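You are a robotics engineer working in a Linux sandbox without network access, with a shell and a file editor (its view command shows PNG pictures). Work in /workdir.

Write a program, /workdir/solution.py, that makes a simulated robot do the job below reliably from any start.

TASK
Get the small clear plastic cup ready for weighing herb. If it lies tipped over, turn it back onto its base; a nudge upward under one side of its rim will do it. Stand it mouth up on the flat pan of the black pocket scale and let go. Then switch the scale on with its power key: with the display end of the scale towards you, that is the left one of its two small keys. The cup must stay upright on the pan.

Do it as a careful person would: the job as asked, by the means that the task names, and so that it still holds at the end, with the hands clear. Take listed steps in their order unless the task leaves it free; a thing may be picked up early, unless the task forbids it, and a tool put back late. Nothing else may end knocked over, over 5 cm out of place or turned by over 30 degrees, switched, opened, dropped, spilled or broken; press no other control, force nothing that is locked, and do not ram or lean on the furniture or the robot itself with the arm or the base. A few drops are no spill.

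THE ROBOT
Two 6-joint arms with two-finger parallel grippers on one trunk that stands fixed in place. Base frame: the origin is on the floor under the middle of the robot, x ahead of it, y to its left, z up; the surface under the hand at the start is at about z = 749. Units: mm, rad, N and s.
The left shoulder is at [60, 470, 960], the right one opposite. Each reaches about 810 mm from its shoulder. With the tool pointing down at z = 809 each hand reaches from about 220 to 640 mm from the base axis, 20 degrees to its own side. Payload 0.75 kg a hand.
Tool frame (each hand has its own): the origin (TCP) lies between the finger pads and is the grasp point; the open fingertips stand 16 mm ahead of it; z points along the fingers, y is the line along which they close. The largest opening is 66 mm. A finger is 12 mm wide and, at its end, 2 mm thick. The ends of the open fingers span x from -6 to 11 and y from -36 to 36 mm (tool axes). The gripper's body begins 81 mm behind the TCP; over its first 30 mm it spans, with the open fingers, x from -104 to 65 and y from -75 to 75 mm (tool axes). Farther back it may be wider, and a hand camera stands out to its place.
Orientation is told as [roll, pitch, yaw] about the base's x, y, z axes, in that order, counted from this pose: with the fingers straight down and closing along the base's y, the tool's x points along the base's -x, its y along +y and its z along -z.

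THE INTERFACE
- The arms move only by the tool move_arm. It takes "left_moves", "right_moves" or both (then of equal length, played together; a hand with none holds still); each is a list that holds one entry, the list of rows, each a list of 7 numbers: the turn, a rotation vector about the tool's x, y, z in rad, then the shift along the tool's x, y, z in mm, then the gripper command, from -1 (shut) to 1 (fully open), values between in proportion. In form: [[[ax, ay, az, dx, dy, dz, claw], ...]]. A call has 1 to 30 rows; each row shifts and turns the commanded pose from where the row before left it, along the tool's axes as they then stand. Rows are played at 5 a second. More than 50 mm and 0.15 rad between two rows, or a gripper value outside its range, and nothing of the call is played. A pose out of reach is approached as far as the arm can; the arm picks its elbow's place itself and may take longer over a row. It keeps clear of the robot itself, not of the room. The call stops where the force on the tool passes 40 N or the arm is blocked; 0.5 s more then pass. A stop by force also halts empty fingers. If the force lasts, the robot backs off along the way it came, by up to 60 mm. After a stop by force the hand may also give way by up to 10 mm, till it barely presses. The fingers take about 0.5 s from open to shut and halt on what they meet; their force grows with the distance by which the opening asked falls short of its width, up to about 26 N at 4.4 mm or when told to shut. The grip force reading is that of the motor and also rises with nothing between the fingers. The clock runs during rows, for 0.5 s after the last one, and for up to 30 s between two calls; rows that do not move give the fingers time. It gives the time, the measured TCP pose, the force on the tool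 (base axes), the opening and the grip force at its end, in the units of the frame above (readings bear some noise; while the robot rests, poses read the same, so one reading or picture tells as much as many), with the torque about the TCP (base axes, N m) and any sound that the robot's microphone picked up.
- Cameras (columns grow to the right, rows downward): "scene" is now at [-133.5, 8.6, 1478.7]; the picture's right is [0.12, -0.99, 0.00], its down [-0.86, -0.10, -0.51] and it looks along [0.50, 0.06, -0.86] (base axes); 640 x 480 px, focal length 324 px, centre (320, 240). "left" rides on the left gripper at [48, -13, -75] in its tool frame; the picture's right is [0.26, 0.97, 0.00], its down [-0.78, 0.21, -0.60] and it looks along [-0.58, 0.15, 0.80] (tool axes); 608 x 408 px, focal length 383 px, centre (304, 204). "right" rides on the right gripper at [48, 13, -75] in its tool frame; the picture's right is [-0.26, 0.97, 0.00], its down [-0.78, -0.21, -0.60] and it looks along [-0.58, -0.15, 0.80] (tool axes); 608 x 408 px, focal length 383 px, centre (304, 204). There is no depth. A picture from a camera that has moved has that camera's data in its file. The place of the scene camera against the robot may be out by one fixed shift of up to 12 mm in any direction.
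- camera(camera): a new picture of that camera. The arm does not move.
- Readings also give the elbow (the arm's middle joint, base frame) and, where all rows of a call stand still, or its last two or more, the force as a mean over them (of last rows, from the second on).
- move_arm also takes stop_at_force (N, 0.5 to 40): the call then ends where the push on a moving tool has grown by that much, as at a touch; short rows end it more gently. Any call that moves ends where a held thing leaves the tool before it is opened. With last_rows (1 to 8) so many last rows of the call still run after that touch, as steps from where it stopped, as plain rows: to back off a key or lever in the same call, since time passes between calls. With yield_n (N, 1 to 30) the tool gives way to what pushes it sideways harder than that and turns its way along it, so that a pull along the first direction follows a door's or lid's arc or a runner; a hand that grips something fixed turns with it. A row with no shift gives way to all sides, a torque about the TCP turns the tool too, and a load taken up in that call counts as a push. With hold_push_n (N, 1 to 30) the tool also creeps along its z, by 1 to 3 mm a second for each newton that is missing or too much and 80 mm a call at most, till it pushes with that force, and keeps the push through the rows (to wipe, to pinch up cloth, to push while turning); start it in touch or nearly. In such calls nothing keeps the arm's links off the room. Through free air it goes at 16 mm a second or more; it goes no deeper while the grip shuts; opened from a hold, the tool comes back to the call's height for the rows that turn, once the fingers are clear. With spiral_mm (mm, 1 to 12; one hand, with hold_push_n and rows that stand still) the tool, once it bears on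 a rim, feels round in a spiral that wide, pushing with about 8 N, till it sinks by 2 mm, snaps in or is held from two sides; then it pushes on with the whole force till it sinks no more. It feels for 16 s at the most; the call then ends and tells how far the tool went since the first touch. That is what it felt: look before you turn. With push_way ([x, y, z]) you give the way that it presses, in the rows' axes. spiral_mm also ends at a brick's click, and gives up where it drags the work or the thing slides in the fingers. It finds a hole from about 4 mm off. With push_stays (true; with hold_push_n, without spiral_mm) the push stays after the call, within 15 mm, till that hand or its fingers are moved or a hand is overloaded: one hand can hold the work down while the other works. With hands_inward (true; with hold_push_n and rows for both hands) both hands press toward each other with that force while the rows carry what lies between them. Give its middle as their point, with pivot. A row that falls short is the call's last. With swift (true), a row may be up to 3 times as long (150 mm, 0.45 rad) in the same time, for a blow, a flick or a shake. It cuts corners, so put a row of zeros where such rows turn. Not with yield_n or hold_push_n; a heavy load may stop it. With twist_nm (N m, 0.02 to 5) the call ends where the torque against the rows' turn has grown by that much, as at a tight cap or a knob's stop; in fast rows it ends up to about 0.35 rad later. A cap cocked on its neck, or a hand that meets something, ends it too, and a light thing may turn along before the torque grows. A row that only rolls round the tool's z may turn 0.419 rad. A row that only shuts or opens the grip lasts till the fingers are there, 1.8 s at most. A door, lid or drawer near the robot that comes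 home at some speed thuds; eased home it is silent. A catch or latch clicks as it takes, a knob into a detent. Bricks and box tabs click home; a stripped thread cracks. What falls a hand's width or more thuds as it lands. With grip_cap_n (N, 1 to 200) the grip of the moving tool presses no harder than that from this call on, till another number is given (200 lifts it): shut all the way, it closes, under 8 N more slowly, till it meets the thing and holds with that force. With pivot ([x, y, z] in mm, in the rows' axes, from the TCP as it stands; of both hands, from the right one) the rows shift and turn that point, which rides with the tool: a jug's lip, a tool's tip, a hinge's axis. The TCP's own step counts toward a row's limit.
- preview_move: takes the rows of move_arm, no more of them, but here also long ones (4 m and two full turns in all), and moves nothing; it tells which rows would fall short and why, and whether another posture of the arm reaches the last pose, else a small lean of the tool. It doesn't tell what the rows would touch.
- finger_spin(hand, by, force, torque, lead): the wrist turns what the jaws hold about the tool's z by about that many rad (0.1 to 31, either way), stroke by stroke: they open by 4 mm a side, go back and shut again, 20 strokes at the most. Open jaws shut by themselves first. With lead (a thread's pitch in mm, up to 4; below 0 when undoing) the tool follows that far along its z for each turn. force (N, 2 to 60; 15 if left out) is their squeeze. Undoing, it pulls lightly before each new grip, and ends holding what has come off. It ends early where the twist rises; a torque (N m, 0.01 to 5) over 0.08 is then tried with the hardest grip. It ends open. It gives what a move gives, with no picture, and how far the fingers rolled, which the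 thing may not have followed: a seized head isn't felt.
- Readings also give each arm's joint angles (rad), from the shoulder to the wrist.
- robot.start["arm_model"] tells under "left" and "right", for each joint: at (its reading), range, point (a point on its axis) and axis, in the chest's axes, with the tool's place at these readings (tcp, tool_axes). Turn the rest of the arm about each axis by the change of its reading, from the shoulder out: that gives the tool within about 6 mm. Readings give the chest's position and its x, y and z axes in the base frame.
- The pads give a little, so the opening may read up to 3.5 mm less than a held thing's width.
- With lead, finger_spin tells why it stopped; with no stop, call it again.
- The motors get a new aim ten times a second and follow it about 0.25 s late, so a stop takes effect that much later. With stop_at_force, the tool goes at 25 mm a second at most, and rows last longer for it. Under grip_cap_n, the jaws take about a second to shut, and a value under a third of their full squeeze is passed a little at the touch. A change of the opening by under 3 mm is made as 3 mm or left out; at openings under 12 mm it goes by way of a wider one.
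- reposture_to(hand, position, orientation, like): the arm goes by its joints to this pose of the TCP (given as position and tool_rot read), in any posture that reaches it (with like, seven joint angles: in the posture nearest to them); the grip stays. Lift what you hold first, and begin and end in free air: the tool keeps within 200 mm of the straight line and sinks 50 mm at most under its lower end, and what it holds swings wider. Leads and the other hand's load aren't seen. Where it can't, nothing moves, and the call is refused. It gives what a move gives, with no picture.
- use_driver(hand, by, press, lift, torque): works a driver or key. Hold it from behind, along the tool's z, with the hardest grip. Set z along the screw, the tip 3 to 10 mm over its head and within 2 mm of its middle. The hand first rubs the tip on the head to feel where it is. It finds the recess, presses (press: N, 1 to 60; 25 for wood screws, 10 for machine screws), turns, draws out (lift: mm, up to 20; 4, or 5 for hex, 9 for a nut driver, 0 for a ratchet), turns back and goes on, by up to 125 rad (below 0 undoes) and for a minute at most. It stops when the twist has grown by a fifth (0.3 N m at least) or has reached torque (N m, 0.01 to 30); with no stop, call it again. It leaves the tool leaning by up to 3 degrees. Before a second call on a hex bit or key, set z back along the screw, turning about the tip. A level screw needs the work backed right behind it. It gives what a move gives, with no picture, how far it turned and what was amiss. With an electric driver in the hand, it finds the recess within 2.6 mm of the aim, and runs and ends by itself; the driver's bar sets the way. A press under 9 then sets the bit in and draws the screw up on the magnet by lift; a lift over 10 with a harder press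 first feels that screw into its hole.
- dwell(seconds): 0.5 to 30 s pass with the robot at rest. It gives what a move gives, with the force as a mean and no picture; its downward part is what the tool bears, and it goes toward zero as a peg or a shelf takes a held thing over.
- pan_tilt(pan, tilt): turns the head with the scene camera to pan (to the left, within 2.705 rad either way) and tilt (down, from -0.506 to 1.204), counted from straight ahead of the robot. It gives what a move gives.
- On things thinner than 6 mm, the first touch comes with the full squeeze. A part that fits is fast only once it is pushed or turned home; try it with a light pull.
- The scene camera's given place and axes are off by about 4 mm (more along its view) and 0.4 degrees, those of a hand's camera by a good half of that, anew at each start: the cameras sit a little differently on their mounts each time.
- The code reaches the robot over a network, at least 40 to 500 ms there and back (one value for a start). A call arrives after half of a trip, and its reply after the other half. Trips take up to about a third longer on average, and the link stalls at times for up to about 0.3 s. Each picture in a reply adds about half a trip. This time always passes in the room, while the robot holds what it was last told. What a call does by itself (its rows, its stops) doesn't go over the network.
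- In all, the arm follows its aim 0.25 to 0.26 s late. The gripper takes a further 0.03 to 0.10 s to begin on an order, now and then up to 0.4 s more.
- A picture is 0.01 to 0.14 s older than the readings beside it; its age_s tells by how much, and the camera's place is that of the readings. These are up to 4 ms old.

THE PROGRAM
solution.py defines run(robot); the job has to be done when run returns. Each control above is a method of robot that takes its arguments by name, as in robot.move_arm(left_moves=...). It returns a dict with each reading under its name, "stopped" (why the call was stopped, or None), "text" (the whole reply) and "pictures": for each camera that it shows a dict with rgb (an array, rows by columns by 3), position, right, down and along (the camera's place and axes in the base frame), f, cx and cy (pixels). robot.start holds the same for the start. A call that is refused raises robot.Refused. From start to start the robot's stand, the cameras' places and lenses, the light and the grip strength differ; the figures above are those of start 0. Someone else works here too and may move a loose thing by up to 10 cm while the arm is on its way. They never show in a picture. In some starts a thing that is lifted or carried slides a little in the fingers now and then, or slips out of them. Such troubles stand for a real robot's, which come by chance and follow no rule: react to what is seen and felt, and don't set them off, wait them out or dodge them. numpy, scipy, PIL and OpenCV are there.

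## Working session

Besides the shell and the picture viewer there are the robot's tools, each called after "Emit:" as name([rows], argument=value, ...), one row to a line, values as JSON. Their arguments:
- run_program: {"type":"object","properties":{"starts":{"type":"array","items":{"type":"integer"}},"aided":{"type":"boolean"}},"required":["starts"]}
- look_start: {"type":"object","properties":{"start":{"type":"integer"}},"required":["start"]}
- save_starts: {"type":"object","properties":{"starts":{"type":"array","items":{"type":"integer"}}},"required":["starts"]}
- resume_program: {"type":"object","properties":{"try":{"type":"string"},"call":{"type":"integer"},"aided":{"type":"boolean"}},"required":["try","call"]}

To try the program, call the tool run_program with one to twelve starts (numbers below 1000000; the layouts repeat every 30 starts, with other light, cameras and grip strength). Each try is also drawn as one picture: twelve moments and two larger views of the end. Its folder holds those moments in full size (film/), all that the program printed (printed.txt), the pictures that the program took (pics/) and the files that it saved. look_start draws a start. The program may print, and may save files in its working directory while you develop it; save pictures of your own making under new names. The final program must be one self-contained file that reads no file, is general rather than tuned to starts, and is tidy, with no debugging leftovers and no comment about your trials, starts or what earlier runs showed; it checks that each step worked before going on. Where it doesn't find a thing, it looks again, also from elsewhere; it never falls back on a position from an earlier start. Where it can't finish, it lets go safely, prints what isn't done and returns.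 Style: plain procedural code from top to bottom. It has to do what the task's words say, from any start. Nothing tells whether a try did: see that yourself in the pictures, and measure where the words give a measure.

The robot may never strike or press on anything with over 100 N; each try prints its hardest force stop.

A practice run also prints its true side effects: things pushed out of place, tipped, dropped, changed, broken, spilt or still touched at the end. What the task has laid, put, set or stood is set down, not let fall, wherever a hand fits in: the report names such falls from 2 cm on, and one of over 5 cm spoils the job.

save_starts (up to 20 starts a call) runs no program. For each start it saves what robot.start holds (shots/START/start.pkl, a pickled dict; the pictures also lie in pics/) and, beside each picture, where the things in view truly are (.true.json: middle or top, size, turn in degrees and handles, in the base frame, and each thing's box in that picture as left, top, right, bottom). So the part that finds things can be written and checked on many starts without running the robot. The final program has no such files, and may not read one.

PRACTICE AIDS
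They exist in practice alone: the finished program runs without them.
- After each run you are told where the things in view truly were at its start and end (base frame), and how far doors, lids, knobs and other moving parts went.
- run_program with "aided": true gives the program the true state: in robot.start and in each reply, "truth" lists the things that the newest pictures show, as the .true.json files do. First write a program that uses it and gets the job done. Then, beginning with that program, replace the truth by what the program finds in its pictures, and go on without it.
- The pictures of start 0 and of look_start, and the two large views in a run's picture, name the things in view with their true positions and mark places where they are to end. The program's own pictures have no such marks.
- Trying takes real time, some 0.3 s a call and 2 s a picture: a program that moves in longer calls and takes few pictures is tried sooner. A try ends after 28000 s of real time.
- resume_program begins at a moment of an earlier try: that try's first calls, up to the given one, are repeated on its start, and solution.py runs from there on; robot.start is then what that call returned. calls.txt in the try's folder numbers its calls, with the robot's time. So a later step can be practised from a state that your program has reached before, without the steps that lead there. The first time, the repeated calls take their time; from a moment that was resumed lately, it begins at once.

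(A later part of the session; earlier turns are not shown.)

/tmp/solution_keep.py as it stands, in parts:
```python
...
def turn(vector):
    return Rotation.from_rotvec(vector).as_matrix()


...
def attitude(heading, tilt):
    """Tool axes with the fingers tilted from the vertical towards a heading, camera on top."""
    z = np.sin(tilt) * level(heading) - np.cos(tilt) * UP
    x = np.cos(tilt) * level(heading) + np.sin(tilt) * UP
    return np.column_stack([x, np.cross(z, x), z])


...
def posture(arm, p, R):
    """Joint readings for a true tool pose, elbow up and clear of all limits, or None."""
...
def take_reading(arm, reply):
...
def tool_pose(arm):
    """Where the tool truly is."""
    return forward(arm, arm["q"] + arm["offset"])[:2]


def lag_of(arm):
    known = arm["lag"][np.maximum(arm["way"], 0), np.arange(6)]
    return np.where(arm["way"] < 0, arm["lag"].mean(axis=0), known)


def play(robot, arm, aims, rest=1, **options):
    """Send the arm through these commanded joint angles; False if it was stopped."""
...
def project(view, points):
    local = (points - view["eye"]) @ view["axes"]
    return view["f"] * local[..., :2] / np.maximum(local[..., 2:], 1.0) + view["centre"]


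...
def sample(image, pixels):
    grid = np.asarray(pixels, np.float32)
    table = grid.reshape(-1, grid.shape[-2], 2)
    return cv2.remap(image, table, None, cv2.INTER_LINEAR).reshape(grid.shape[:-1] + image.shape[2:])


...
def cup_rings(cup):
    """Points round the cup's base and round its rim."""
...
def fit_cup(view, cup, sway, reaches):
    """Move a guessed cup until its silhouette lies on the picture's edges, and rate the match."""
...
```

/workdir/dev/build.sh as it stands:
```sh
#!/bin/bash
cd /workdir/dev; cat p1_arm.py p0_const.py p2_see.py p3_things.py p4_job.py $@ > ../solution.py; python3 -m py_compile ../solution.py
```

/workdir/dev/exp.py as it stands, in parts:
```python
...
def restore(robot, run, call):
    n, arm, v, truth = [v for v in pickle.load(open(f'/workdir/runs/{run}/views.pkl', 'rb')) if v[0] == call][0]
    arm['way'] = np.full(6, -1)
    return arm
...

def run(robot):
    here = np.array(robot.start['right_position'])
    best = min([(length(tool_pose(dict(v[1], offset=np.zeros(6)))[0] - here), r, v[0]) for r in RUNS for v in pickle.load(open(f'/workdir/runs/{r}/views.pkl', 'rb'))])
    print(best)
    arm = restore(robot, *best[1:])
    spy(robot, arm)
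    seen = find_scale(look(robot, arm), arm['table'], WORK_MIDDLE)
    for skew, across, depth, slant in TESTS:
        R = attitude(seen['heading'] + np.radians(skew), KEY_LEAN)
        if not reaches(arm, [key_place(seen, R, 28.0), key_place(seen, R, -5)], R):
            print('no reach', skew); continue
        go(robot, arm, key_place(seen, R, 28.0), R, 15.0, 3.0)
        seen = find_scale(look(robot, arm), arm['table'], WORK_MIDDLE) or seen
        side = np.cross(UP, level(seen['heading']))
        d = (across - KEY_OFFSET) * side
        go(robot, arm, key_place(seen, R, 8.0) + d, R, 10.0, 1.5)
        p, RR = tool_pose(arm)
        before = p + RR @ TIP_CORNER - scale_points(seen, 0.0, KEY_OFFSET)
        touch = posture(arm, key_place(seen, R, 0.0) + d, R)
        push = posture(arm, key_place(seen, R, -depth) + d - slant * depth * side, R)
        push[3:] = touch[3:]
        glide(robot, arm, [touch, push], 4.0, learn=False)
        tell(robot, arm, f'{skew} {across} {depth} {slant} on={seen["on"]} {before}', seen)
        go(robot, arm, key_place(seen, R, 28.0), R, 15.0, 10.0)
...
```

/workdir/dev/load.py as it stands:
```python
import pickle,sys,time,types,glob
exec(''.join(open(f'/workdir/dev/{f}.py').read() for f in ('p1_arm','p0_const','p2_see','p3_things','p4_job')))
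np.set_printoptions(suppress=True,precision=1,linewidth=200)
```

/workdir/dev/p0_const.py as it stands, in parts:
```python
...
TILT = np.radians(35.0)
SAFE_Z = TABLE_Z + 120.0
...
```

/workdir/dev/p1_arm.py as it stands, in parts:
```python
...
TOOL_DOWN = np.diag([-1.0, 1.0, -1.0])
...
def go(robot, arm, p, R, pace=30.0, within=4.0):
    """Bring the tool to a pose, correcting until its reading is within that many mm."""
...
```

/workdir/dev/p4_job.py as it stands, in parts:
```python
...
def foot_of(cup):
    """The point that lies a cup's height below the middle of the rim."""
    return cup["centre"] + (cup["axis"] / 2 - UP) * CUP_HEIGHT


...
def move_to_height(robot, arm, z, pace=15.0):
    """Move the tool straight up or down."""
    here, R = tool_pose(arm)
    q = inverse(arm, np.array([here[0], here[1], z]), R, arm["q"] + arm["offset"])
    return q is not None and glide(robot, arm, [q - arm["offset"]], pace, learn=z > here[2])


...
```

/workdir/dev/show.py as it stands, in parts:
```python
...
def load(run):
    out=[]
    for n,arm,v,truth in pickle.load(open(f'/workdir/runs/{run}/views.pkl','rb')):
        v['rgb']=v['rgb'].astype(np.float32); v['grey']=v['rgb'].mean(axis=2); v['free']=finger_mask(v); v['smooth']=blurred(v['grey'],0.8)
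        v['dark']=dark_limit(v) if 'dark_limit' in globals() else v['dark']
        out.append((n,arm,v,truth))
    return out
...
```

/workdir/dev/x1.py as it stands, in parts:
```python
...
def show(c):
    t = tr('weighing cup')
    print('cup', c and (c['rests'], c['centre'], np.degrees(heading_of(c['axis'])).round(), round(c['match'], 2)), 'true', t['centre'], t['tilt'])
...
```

Emit:
resume_program(try="019_start27", call=53, aided=true)

```text
start 27: the program ran to its end; ended at 67 s after 1 calls; force stops 0; side effects: none; picture: runs/021_start27/film.png
truly, at the start (base frame, mm): weighing cup middle [413.0, 15.0, 767.0], turned -158.0 degrees; scale pan top [443.0, -100.0, 763.0], turned -90.0 degrees; scale power key middle [406.0, -82.0, 761.0], slid to -0.0 (shut 0.0, open 1.0); dial middle [400.0, 110.0, 797.0], turned to -0.0 degrees (shut 0.0, open 355.0); kitchen timer middle [400.0, 110.0, 766.0], turned -90.0 degrees; scale tare key middle [406.0, -118.0, 761.0], slid to -0.0 (shut 0.0, open 1.0); pocket scale middle [430.0, -100.0, 756.0], turned -90.0 degrees; tea bag middle [560.0, 245.0, 753.0]; spare plastic liner sheet middle [615.0, 71.0, 749.0], its own corners [[505.0, 156.0, 749.0], [505.0, -14.0, 749.0], [725.0, -13.0, 750.0], [725.0, 156.0, 749.0]], 100% lying open; tea bag middle [650.0, 235.0, 753.0]; wooden pestle middle [663.0, -323.0, 766.0], turned 16.0 degrees
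truly, at the end (base frame, mm): weighing cup middle [443.0, -99.0, 781.0], turned -114.0 degrees; scale pan top [443.0, -100.0, 763.0], turned -90.0 degrees; scale power key middle [406.0, -82.0, 761.0], slid to -0.0 (shut 0.0, open 1.0); pocket scale middle [430.0, -100.0, 756.0], turned -90.0 degrees; scale tare key middle [406.0, -118.0, 761.0], slid to -0.0 (shut 0.0, open 1.0); dial middle [400.0, 110.0, 797.0], turned to -0.0 degrees (shut 0.0, open 355.0); kitchen timer middle [400.0, 110.0, 766.0], turned -90.0 degrees; spare plastic liner sheet middle [615.0, 71.0, 749.0], its own corners [[505.0, 156.0, 749.0], [505.0, -14.0, 749.0], [725.0, -13.0, 750.0], [725.0, 156.0, 749.0]], 100% lying open; wooden pestle middle [663.0, -323.0, 766.0], turned 16.0 degrees; sealed sachet middle [766.0, -108.0, 797.0], turned -94.0 degrees; sealed sachet middle [767.0, -100.0, 797.0], turned -94.0 degrees; sealed sachet middle [766.0, -112.0, 796.0], turned -94.0 degrees; sealed sachet middle [767.0, -104.0, 796.0], turned -94.0 degrees; sealed sachet middle [766.0, -120.0, 797.0], turned -94.0 degrees; sealed sachet middle [768.0, -95.0, 795.0], turned -94.0 degrees; sealed sachet middle [768.0, -90.0, 797.0], turned -94.0 degrees
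truly, parts that move: scale power key slides from 0 (shut) to 1 (open) mm: -0 at the start, -0 to -0 on the way, -0 at the end; dial turns from 0 (shut) to 355 (open) degrees: -0 at the start, -0 to -0 on the way, -0 at the end; scale tare key slides from 0 (shut) to 1 (open) mm: -0 at the start, -0 to -0 on the way, -0 at the end
weighing cup [443.0, -99.0, 781.0] 0 None
scale power key [406.0, -82.0, 761.0] None -0.0
pocket scale [430.0, -100.0, 756.0] 0 None
[405.6, -75.9, 790.5] [0.026, -0.344, -0.154]
```

```bash
cd /workdir && cat > /tmp/held.py <<'E'
exec(open('/workdir/dev/show.py').read().split("if __name__")[0])
import os,re
def base_contrast(view, cup):
    ring = project(view, cup_rings(cup)[:40])
    middle = ring.mean(axis=0)
    inside, outside = (sample(view["smooth"], middle + size * (ring - middle)) for size in (0.9, 1.06))
    return np.mean(inside - outside)
def held(view):
    guess = {"centre": view["p"] + view["R"] @ RIM_IN_HAND - UP * CUP_HEIGHT / 2, "axis": UP}
    cup = fit_cup(view, guess, (0.02, 0.02, 0.02), (12, 9, 6, 4, 3, 2, 1.5))
    m=cup['match']
    rim = foot_of(cup) + CUP_HEIGHT * UP
    A=np.radians(np.arange(-30, 31, 1))
    cups = [{"centre": rim - axis * CUP_HEIGHT / 2, "axis": axis} for axis in (turn(view["R"][:, 1] * a) @ UP for a in A)]
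    sc=np.array([base_contrast(view,c) for c in cups])
    top=sc>sc.max()-0.1*abs(sc.max())
    return m,np.degrees(A[sc.argmax()]),np.degrees(A[top].mean()),sc.max(), view['R'].T@(rim-view['p'])
for d in sorted(glob.glob('/workdir/runs/019_*')+glob.glob('/workdir/runs/012_*')):
    run=os.path.basename(d)
    for n,arm,v,t in load(run):
        if arm['claw']<-0.99 and v['width']>25:
            r=held(v)
            print(run,n,v['width'],'match %.2f tilt %.0f %.1f score %.0f'%r[:4],r[4],'true',t['weighing cup']['tilt'])
E
python3 /tmp/held.py
```

```text
012_start10 35 38.2 match 0.93 tilt 1 0.5 score 76 [2.5 0.2 0.7] true 1
012_start10 37 38.2 match 0.92 tilt 1 0.5 score 78 [2.5 0.1 0.5] true 1
012_start11 36 37.8 match 0.90 tilt 2 2.5 score 76 [ 1.8  0.1 -2.1] true 2
012_start11 38 37.8 match 0.96 tilt 2 1.5 score 71 [ 1.8  0.  -2.2] true 2
012_start12 37 36.3 match 1.00 tilt 3 2.5 score 71 [ 3.   0.1 -5. ] true 3
012_start12 39 36.3 match 1.00 tilt 2 2.5 score 63 [ 3.   0.1 -5.1] true 3
012_start13 34 37.8 match 1.00 tilt 1 0.5 score 73 [ 2.   0.  -0.5] true 1
012_start13 36 37.8 match 0.94 tilt 0 0.0 score 52 [ 2.  -0.1 -0.7] true 0
012_start14 35 38.1 match 1.00 tilt 1 1.0 score 83 [1.2 0.1 0.5] true 1
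012_start14 37 38.1 match 0.94 tilt 0 0.5 score 84 [ 1.2 -0.   0.4] true 1
012_start15 36 37.8 match 0.87 tilt 1 0.5 score 94 [ 2.8  0.1 -0.6] true 1
012_start15 38 37.8 match 0.94 tilt 1 1.0 score 86 [ 2.8  0.  -0.7] true 1
012_start15 97 39.2 match 0.98 tilt 0 -0.5 score 80 [1.6 0.3 2. ] true 0
012_start15 99 39.6 match 0.92 tilt 0 0.5 score 75 [1.6 0.3 1.9] true 0
012_start16 41 38.7 match 1.00 tilt 1 1.5 score 89 [1.3 0.3 0.5] true 1
012_start16 43 38.7 match 0.94 tilt 1 0.5 score 85 [1.3 0.2 0.5] true 1
012_start17 39 38.4 match 0.99 tilt 1 0.5 score 80 [ 2.4 -0.4  0.4] true 1
012_start17 41 38.4 match 0.88 tilt 0 0.5 score 80 [ 2.4 -0.5  0.3] true 0
012_start18 40 38.4 match 1.00 tilt 1 0.5 score 80 [3.1 0.1 0.7] true 1
012_start18 42 38.4 match 0.94 tilt 0 0.5 score 73 [3.1 0.  0.6] true 0
012_start19 36 38.0 match 1.00 tilt 1 1.5 score 83 [ 2.   0.3 -0.2] true 2
012_start19 38 38.0 match 0.94 tilt 1 0.5 score 81 [ 2.   0.2 -0.3] true 1
012_start20 35 38.2 match 1.00 tilt 1 1.0 score 73 [1.6 0.1 0.4] true 1
012_start20 37 38.2 match 0.94 tilt 0 0.5 score 65 [ 1.6 -0.   0.3] true 0
012_start20 91 40.0 match 1.00 tilt 0 0.5 score 78 [ 1.7 -0.1  3.5] true 0
012_start20 93 40.0 match 0.96 tilt 1 0.5 score 75 [ 1.8 -0.1  3.4] true 1
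012_start9 39 37.8 match 1.00 tilt 1 0.5 score 74 [ 4.6 -0.1 -1.2] true 1
012_start9 41 37.8 match 0.94 tilt 0 -0.5 score 65 [ 4.5 -0.2 -1.3] true 0
019_start15 35 36.7 match 0.89 tilt 4 4.5 score 89 [ 1.3  0.1 -3.8] true 5
019_start15 37 36.7 match 0.99 tilt 4 4.0 score 91 [ 1.2  0.1 -3.8] true 5
019_start21 35 38.2 match 0.86 tilt 1 0.5 score 77 [2. 0. 0.] true 1
019_start21 37 38.2 match 0.94 tilt 1 0.5 score 72 [ 2.1 -0.  -0.1] true 0
019_start22 41 38.2 match 0.94 tilt 1 1.0 score 94 [ 2.4  0.1 -0.6] true 1
019_start22 43 38.2 match 0.91 tilt 1 0.5 score 87 [ 2.4  0.  -0.7] true 1
019_start23 35 36.7 match 0.89 tilt 7 6.5 score 88 [ 1.2  0.2 -5.4] true 8
019_start23 37 36.1 match 0.90 tilt 8 8.0 score 85 [ 0.6  0.2 -6.6] true 10
019_start24 38 37.7 match 1.00 tilt 1 0.5 score 65 [ 2.   0.2 -0.5] true 1
019_start24 40 37.7 match 0.94 tilt 1 0.5 score 59 [ 2.1  0.1 -0.6] true 1
019_start25 35 38.1 match 1.00 tilt 1 1.0 score 65 [2.6 0.3 0. ] true 1
019_start25 37 38.1 match 0.91 tilt 1 1.5 score 64 [ 2.6  0.2 -0.2] true 1
019_start26 39 38.4 match 1.00 tilt 1 0.5 score 82 [1.7 0.1 0.6] true 0
019_start26 41 38.4 match 0.96 tilt 1 0.5 score 57 [1.8 0.  0.5] true 1
019_start27 37 38.9 match 0.88 tilt 1 1.5 score 88 [-0.5  0.3  1.1] true 1
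019_start27 39 38.9 match 0.94 tilt 0 0.5 score 72 [-0.5  0.2  1. ] true 1
019_start28 38 38.3 match 0.88 tilt 1 1.0 score 78 [3.  0.1 0. ] true 1
019_start28 40 38.3 match 0.96 tilt 1 1.0 score 82 [ 3.  -0.  -0.1] true 1
019_start29 35 38.4 match 0.88 tilt 1 0.5 score 81 [ 2.3  0.2 -0.5] true 1
019_start29 37 38.4 match 0.94 tilt 0 0.5 score 69 [ 2.3  0.2 -0.6] true 0
```

```bash
cd /workdir && python3 - <<'E'
s=open('dev/exp.py').read()
s=s[:s.index('def run(robot):')]+'''
def band(robot, arm, label):
    """Lags after moving each way; their mean shows the error of arm['aim']."""
    p, R = np.array([380.0, -100.0, 900.0]), attitude(np.radians(85), TILT)
    q = posture(arm, p, R)
    out = []
    for s in (-1, 1):
        play(robot, arm, [q - s * 0.08, q], rest=2)
        out.append(1000 * (q - arm['q']))
    print(label, out[0], out[1], 'mean', (out[0] + out[1]) / 2)
def run(robot):
    arm = restore(robot, '019_start25', 35)
    mv = robot.move_arm
    def move_arm(**kw):
        r = mv(**kw)
        if r['stopped']: print('STOP', r['stopped'], '|', r['text'][:500].replace('\\n', ' | '))
        return r
    robot.move_arm = move_arm
    here, R = tool_pose(arm)
    # sweep the held cup's base sideways into the scale with a feeble grip
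    print(play(robot, arm, [arm['q'] + lag_of(arm)], grip_cap_n=1.0), arm['width'])
    print(go(robot, arm, here + [70, 0, 0], R, 20.0, 3.0), arm['width'], tool_pose(arm)[0])
    print(go(robot, arm, here + [70, 0, -20], R, 20.0, 3.0), arm['width'], tool_pose(arm)[0])
    arm['claw'] = 1.0
    play(robot, arm, [arm['q'] + lag_of(arm)], rest=4)
    move_to_height(robot, arm, SAFE_Z)
    band(robot, arm, 'before')
    for k in range(3):
        q = posture(arm, np.array([330.0, -250.0, 960.0 - 50 * k]), attitude(np.radians(60), TILT))
        print(play(robot, arm, [q], stop_at_force=0.5), arm['read'][0])
        a = arm['read'][0]
        robot.dwell(seconds=1.0)
        band(robot, arm, 'after stop')
    p, R = arm['read']
    r = robot.reposture_to(hand='right', position=[float(v) for v in p], orientation=[float(v) for v in Rotation.from_matrix(R @ TOOL_DOWN.T).as_euler('xyz')])
    take_reading(arm, r); print(p, arm['read'][0], r['text'][:200])
    arm['aim'] = p, R
    band(robot, arm, 'after reposture')
'''
open('dev/exp2.py','w').write(s)
E
dev/build.sh exp2.py
```

```text
(no output)
```

Emit:
resume_program(try="019_start25", call=35, aided=true)

```text
start 25: the program ran to its end; ended at 84 s after 23 calls; force stops 0; side effects: none; picture: runs/022_start25/film.png
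truly, at the start (base frame, mm): weighing cup middle [413.0, 14.0, 767.0], turned -158.0 degrees; scale pan top [442.0, -100.0, 763.0], turned -90.0 degrees; scale power key middle [406.0, -82.0, 761.0], slid to -0.0 (shut 0.0, open 1.0); dial middle [400.0, 110.0, 797.0], turned to -0.0 degrees (shut 0.0, open 355.0); kitchen timer middle [400.0, 110.0, 766.0], turned -90.0 degrees; scale tare key middle [406.0, -118.0, 761.0], slid to -0.0 (shut 0.0, open 1.0); pocket scale middle [430.0, -100.0, 756.0], turned -90.0 degrees; tea bag middle [560.0, 245.0, 753.0]; spare plastic liner sheet middle [615.0, 71.0, 749.0], its own corners [[505.0, 156.0, 749.0], [505.0, -14.0, 749.0], [725.0, -14.0, 750.0], [725.0, 156.0, 749.0]], 100% lying open; tea bag middle [650.0, 235.0, 753.0]
truly, at the end (base frame, mm): weighing cup middle [532.0, -146.0, 766.0], turned -115.0 degrees; scale pan top [442.0, -100.0, 763.0], turned -90.0 degrees; scale power key middle [406.0, -82.0, 761.0], slid to -0.0 (shut 0.0, open 1.0); scale tare key middle [406.0, -118.0, 761.0], slid to -0.0 (shut 0.0, open 1.0); pocket scale middle [430.0, -100.0, 756.0], turned -90.0 degrees; dial middle [400.0, 110.0, 797.0], turned to -0.0 degrees (shut 0.0, open 355.0); kitchen timer middle [400.0, 110.0, 766.0], turned -90.0 degrees; spare plastic liner sheet middle [615.0, 71.0, 749.0], its own corners [[505.0, 156.0, 749.0], [505.0, -14.0, 749.0], [725.0, -14.0, 750.0], [725.0, 156.0, 749.0]], 100% lying open; wooden pestle middle [663.0, -323.0, 766.0], turned 16.0 degrees; tea bag middle [560.0, 245.0, 753.0]; sealed sachet middle [768.0, -86.0, 796.0], turned -94.0 degrees; sealed sachet middle [769.0, -78.0, 797.0], turned -94.0 degrees; sealed sachet middle [770.0, -83.0, 796.0], turned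 -94.0 degrees; sponge middle [565.0, 455.0, 765.0]; sealed sachet middle [769.0, -74.0, 795.0], turned -94.0 degrees; sealed sachet middle [770.0, -61.0, 797.0], turned -94.0 degrees
truly, parts that move: scale power key slides from 0 (shut) to 1 (open) mm: -0 at the start, -0 to -0 on the way, -0 at the end; dial turns from 0 (shut) to 355 (open) degrees: -0 at the start, -0 to -0 on the way, -0 at the end; scale tare key slides from 0 (shut) to 1 (open) mm: -0 at the start, -0 to -0 on the way, -0 at the end
8, -0.257, 0.0, 1.965, 0.009, 1.403, 0.578] | left_elbow: [45.0, 480.1, 1265.0] | right_position: [381.1, -108.1, 899.2] | right_tool_rot: [0.035, 0.571, -1.616] | right_ft_force: [-9.0, -5.7, -2.7] | right_ft_torque: [-0.06, -0.05, 0.01] | right_gripper_width: 66.0 | right_grip_force:
False [ 381.1 -108.1  899.2]
after stop [ -3.4 -22.7   0.8   5.4  -3.8  -5.9] [ 2.  13.9 17.3  7.3  0.8 -5.9] mean [-0.7 -4.4  9.1  6.4 -1.5 -5.9]
STOP stopped in row 1 (right hand): the force on the tool changed by as much as was asked; the commanded pose now lies on the row's line, as far along as the tool got | time_s: 65.5 | left_position: [297.7, 312.9, 1024.4] | left_tool_rot: [-0.022, -0.021, 0.002] | left_ft_force: [-2.7, 0.7, -0.7] | left_ft_torque: [0.01, -0.1, -0.02] | left_gripper_width: 66.0 | left_grip_force: 0.1 | left_joint angles: [0.578, -0.257, 0.0, 1.963, 0.009, 1.403, 0.578] | left_elbow: [45.0, 480.1, 1265.0] | right_position: [384.8, -106.2, 902.4] | right_tool_rot: [0.049, 0.576, -1.609] | right_ft_force: [-3.6, -1.5, -1.6] | right_ft_torque: [-0.11, 0.0, 0.12] | right_gripper_width: 66.0 | right_grip_force: 
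False [ 384.8 -106.2  902.4]
after stop [ -1.  -21.5  -4.1   3.5  -2.7  -8.7] [-2.5 14.3  8.7  6.1  6.  -8.8] mean [-1.8 -3.6  2.3  4.8  1.6 -8.8]
STOP stopped in row 1 (right hand): the force on the tool changed by as much as was asked; the commanded pose now lies on the row's line, as far along as the tool got | time_s: 72.4 | left_position: [297.8, 312.8, 1024.5] | left_tool_rot: [-0.022, -0.021, 0.002] | left_ft_force: [-0.5, 0.9, -0.5] | left_ft_torque: [-0.03, -0.05, -0.01] | left_gripper_width: 66.0 | left_grip_force: 0.0 | left_joint angles: [0.578, -0.255, 0.0, 1.963, 0.009, 1.403, 0.578] | left_elbow: [45.0, 480.1, 1265.0] | right_position: [381.1, -106.4, 899.7] | right_tool_rot: [0.042, 0.576, -1.616] | right_ft_force: [-4.8, -4.1, -2.7] | right_ft_torque: [0.07, -0.12, -0.17] | right_gripper_width: 66.0 | right_grip_for
False [ 381.1 -106.4  899.7]
after stop [ -1.8 -22.8   3.    4.7 -10.1  -4.7] [ 2.9 16.1 16.2  8.9 -1.9 -6.7] mean [ 0.5 -3.4  9.6  6.8 -6.  -5.7]
[ 386.  -106.1  905.4] [ 385.7 -106.5  903.8] time_s: 79.1
left_position: [297.9, 312.8, 1024.5]
left_tool_rot: [-0.022, -0.021, 0.002]
left_ft_force: [-0.5, 0.7, -1.2]
left_ft_torque: [0.05, -0.05, -0.02]
left_gripper_width: 66.0
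left_grip_force
after reposture [ -4.5 -39.1 -18.    2.3   0.6  -1.7] [ 1.1  0.  -9.1 -0.7  4.8  0.3] mean [ -1.7 -19.6 -13.5   0.8   2.7  -0.7]
```

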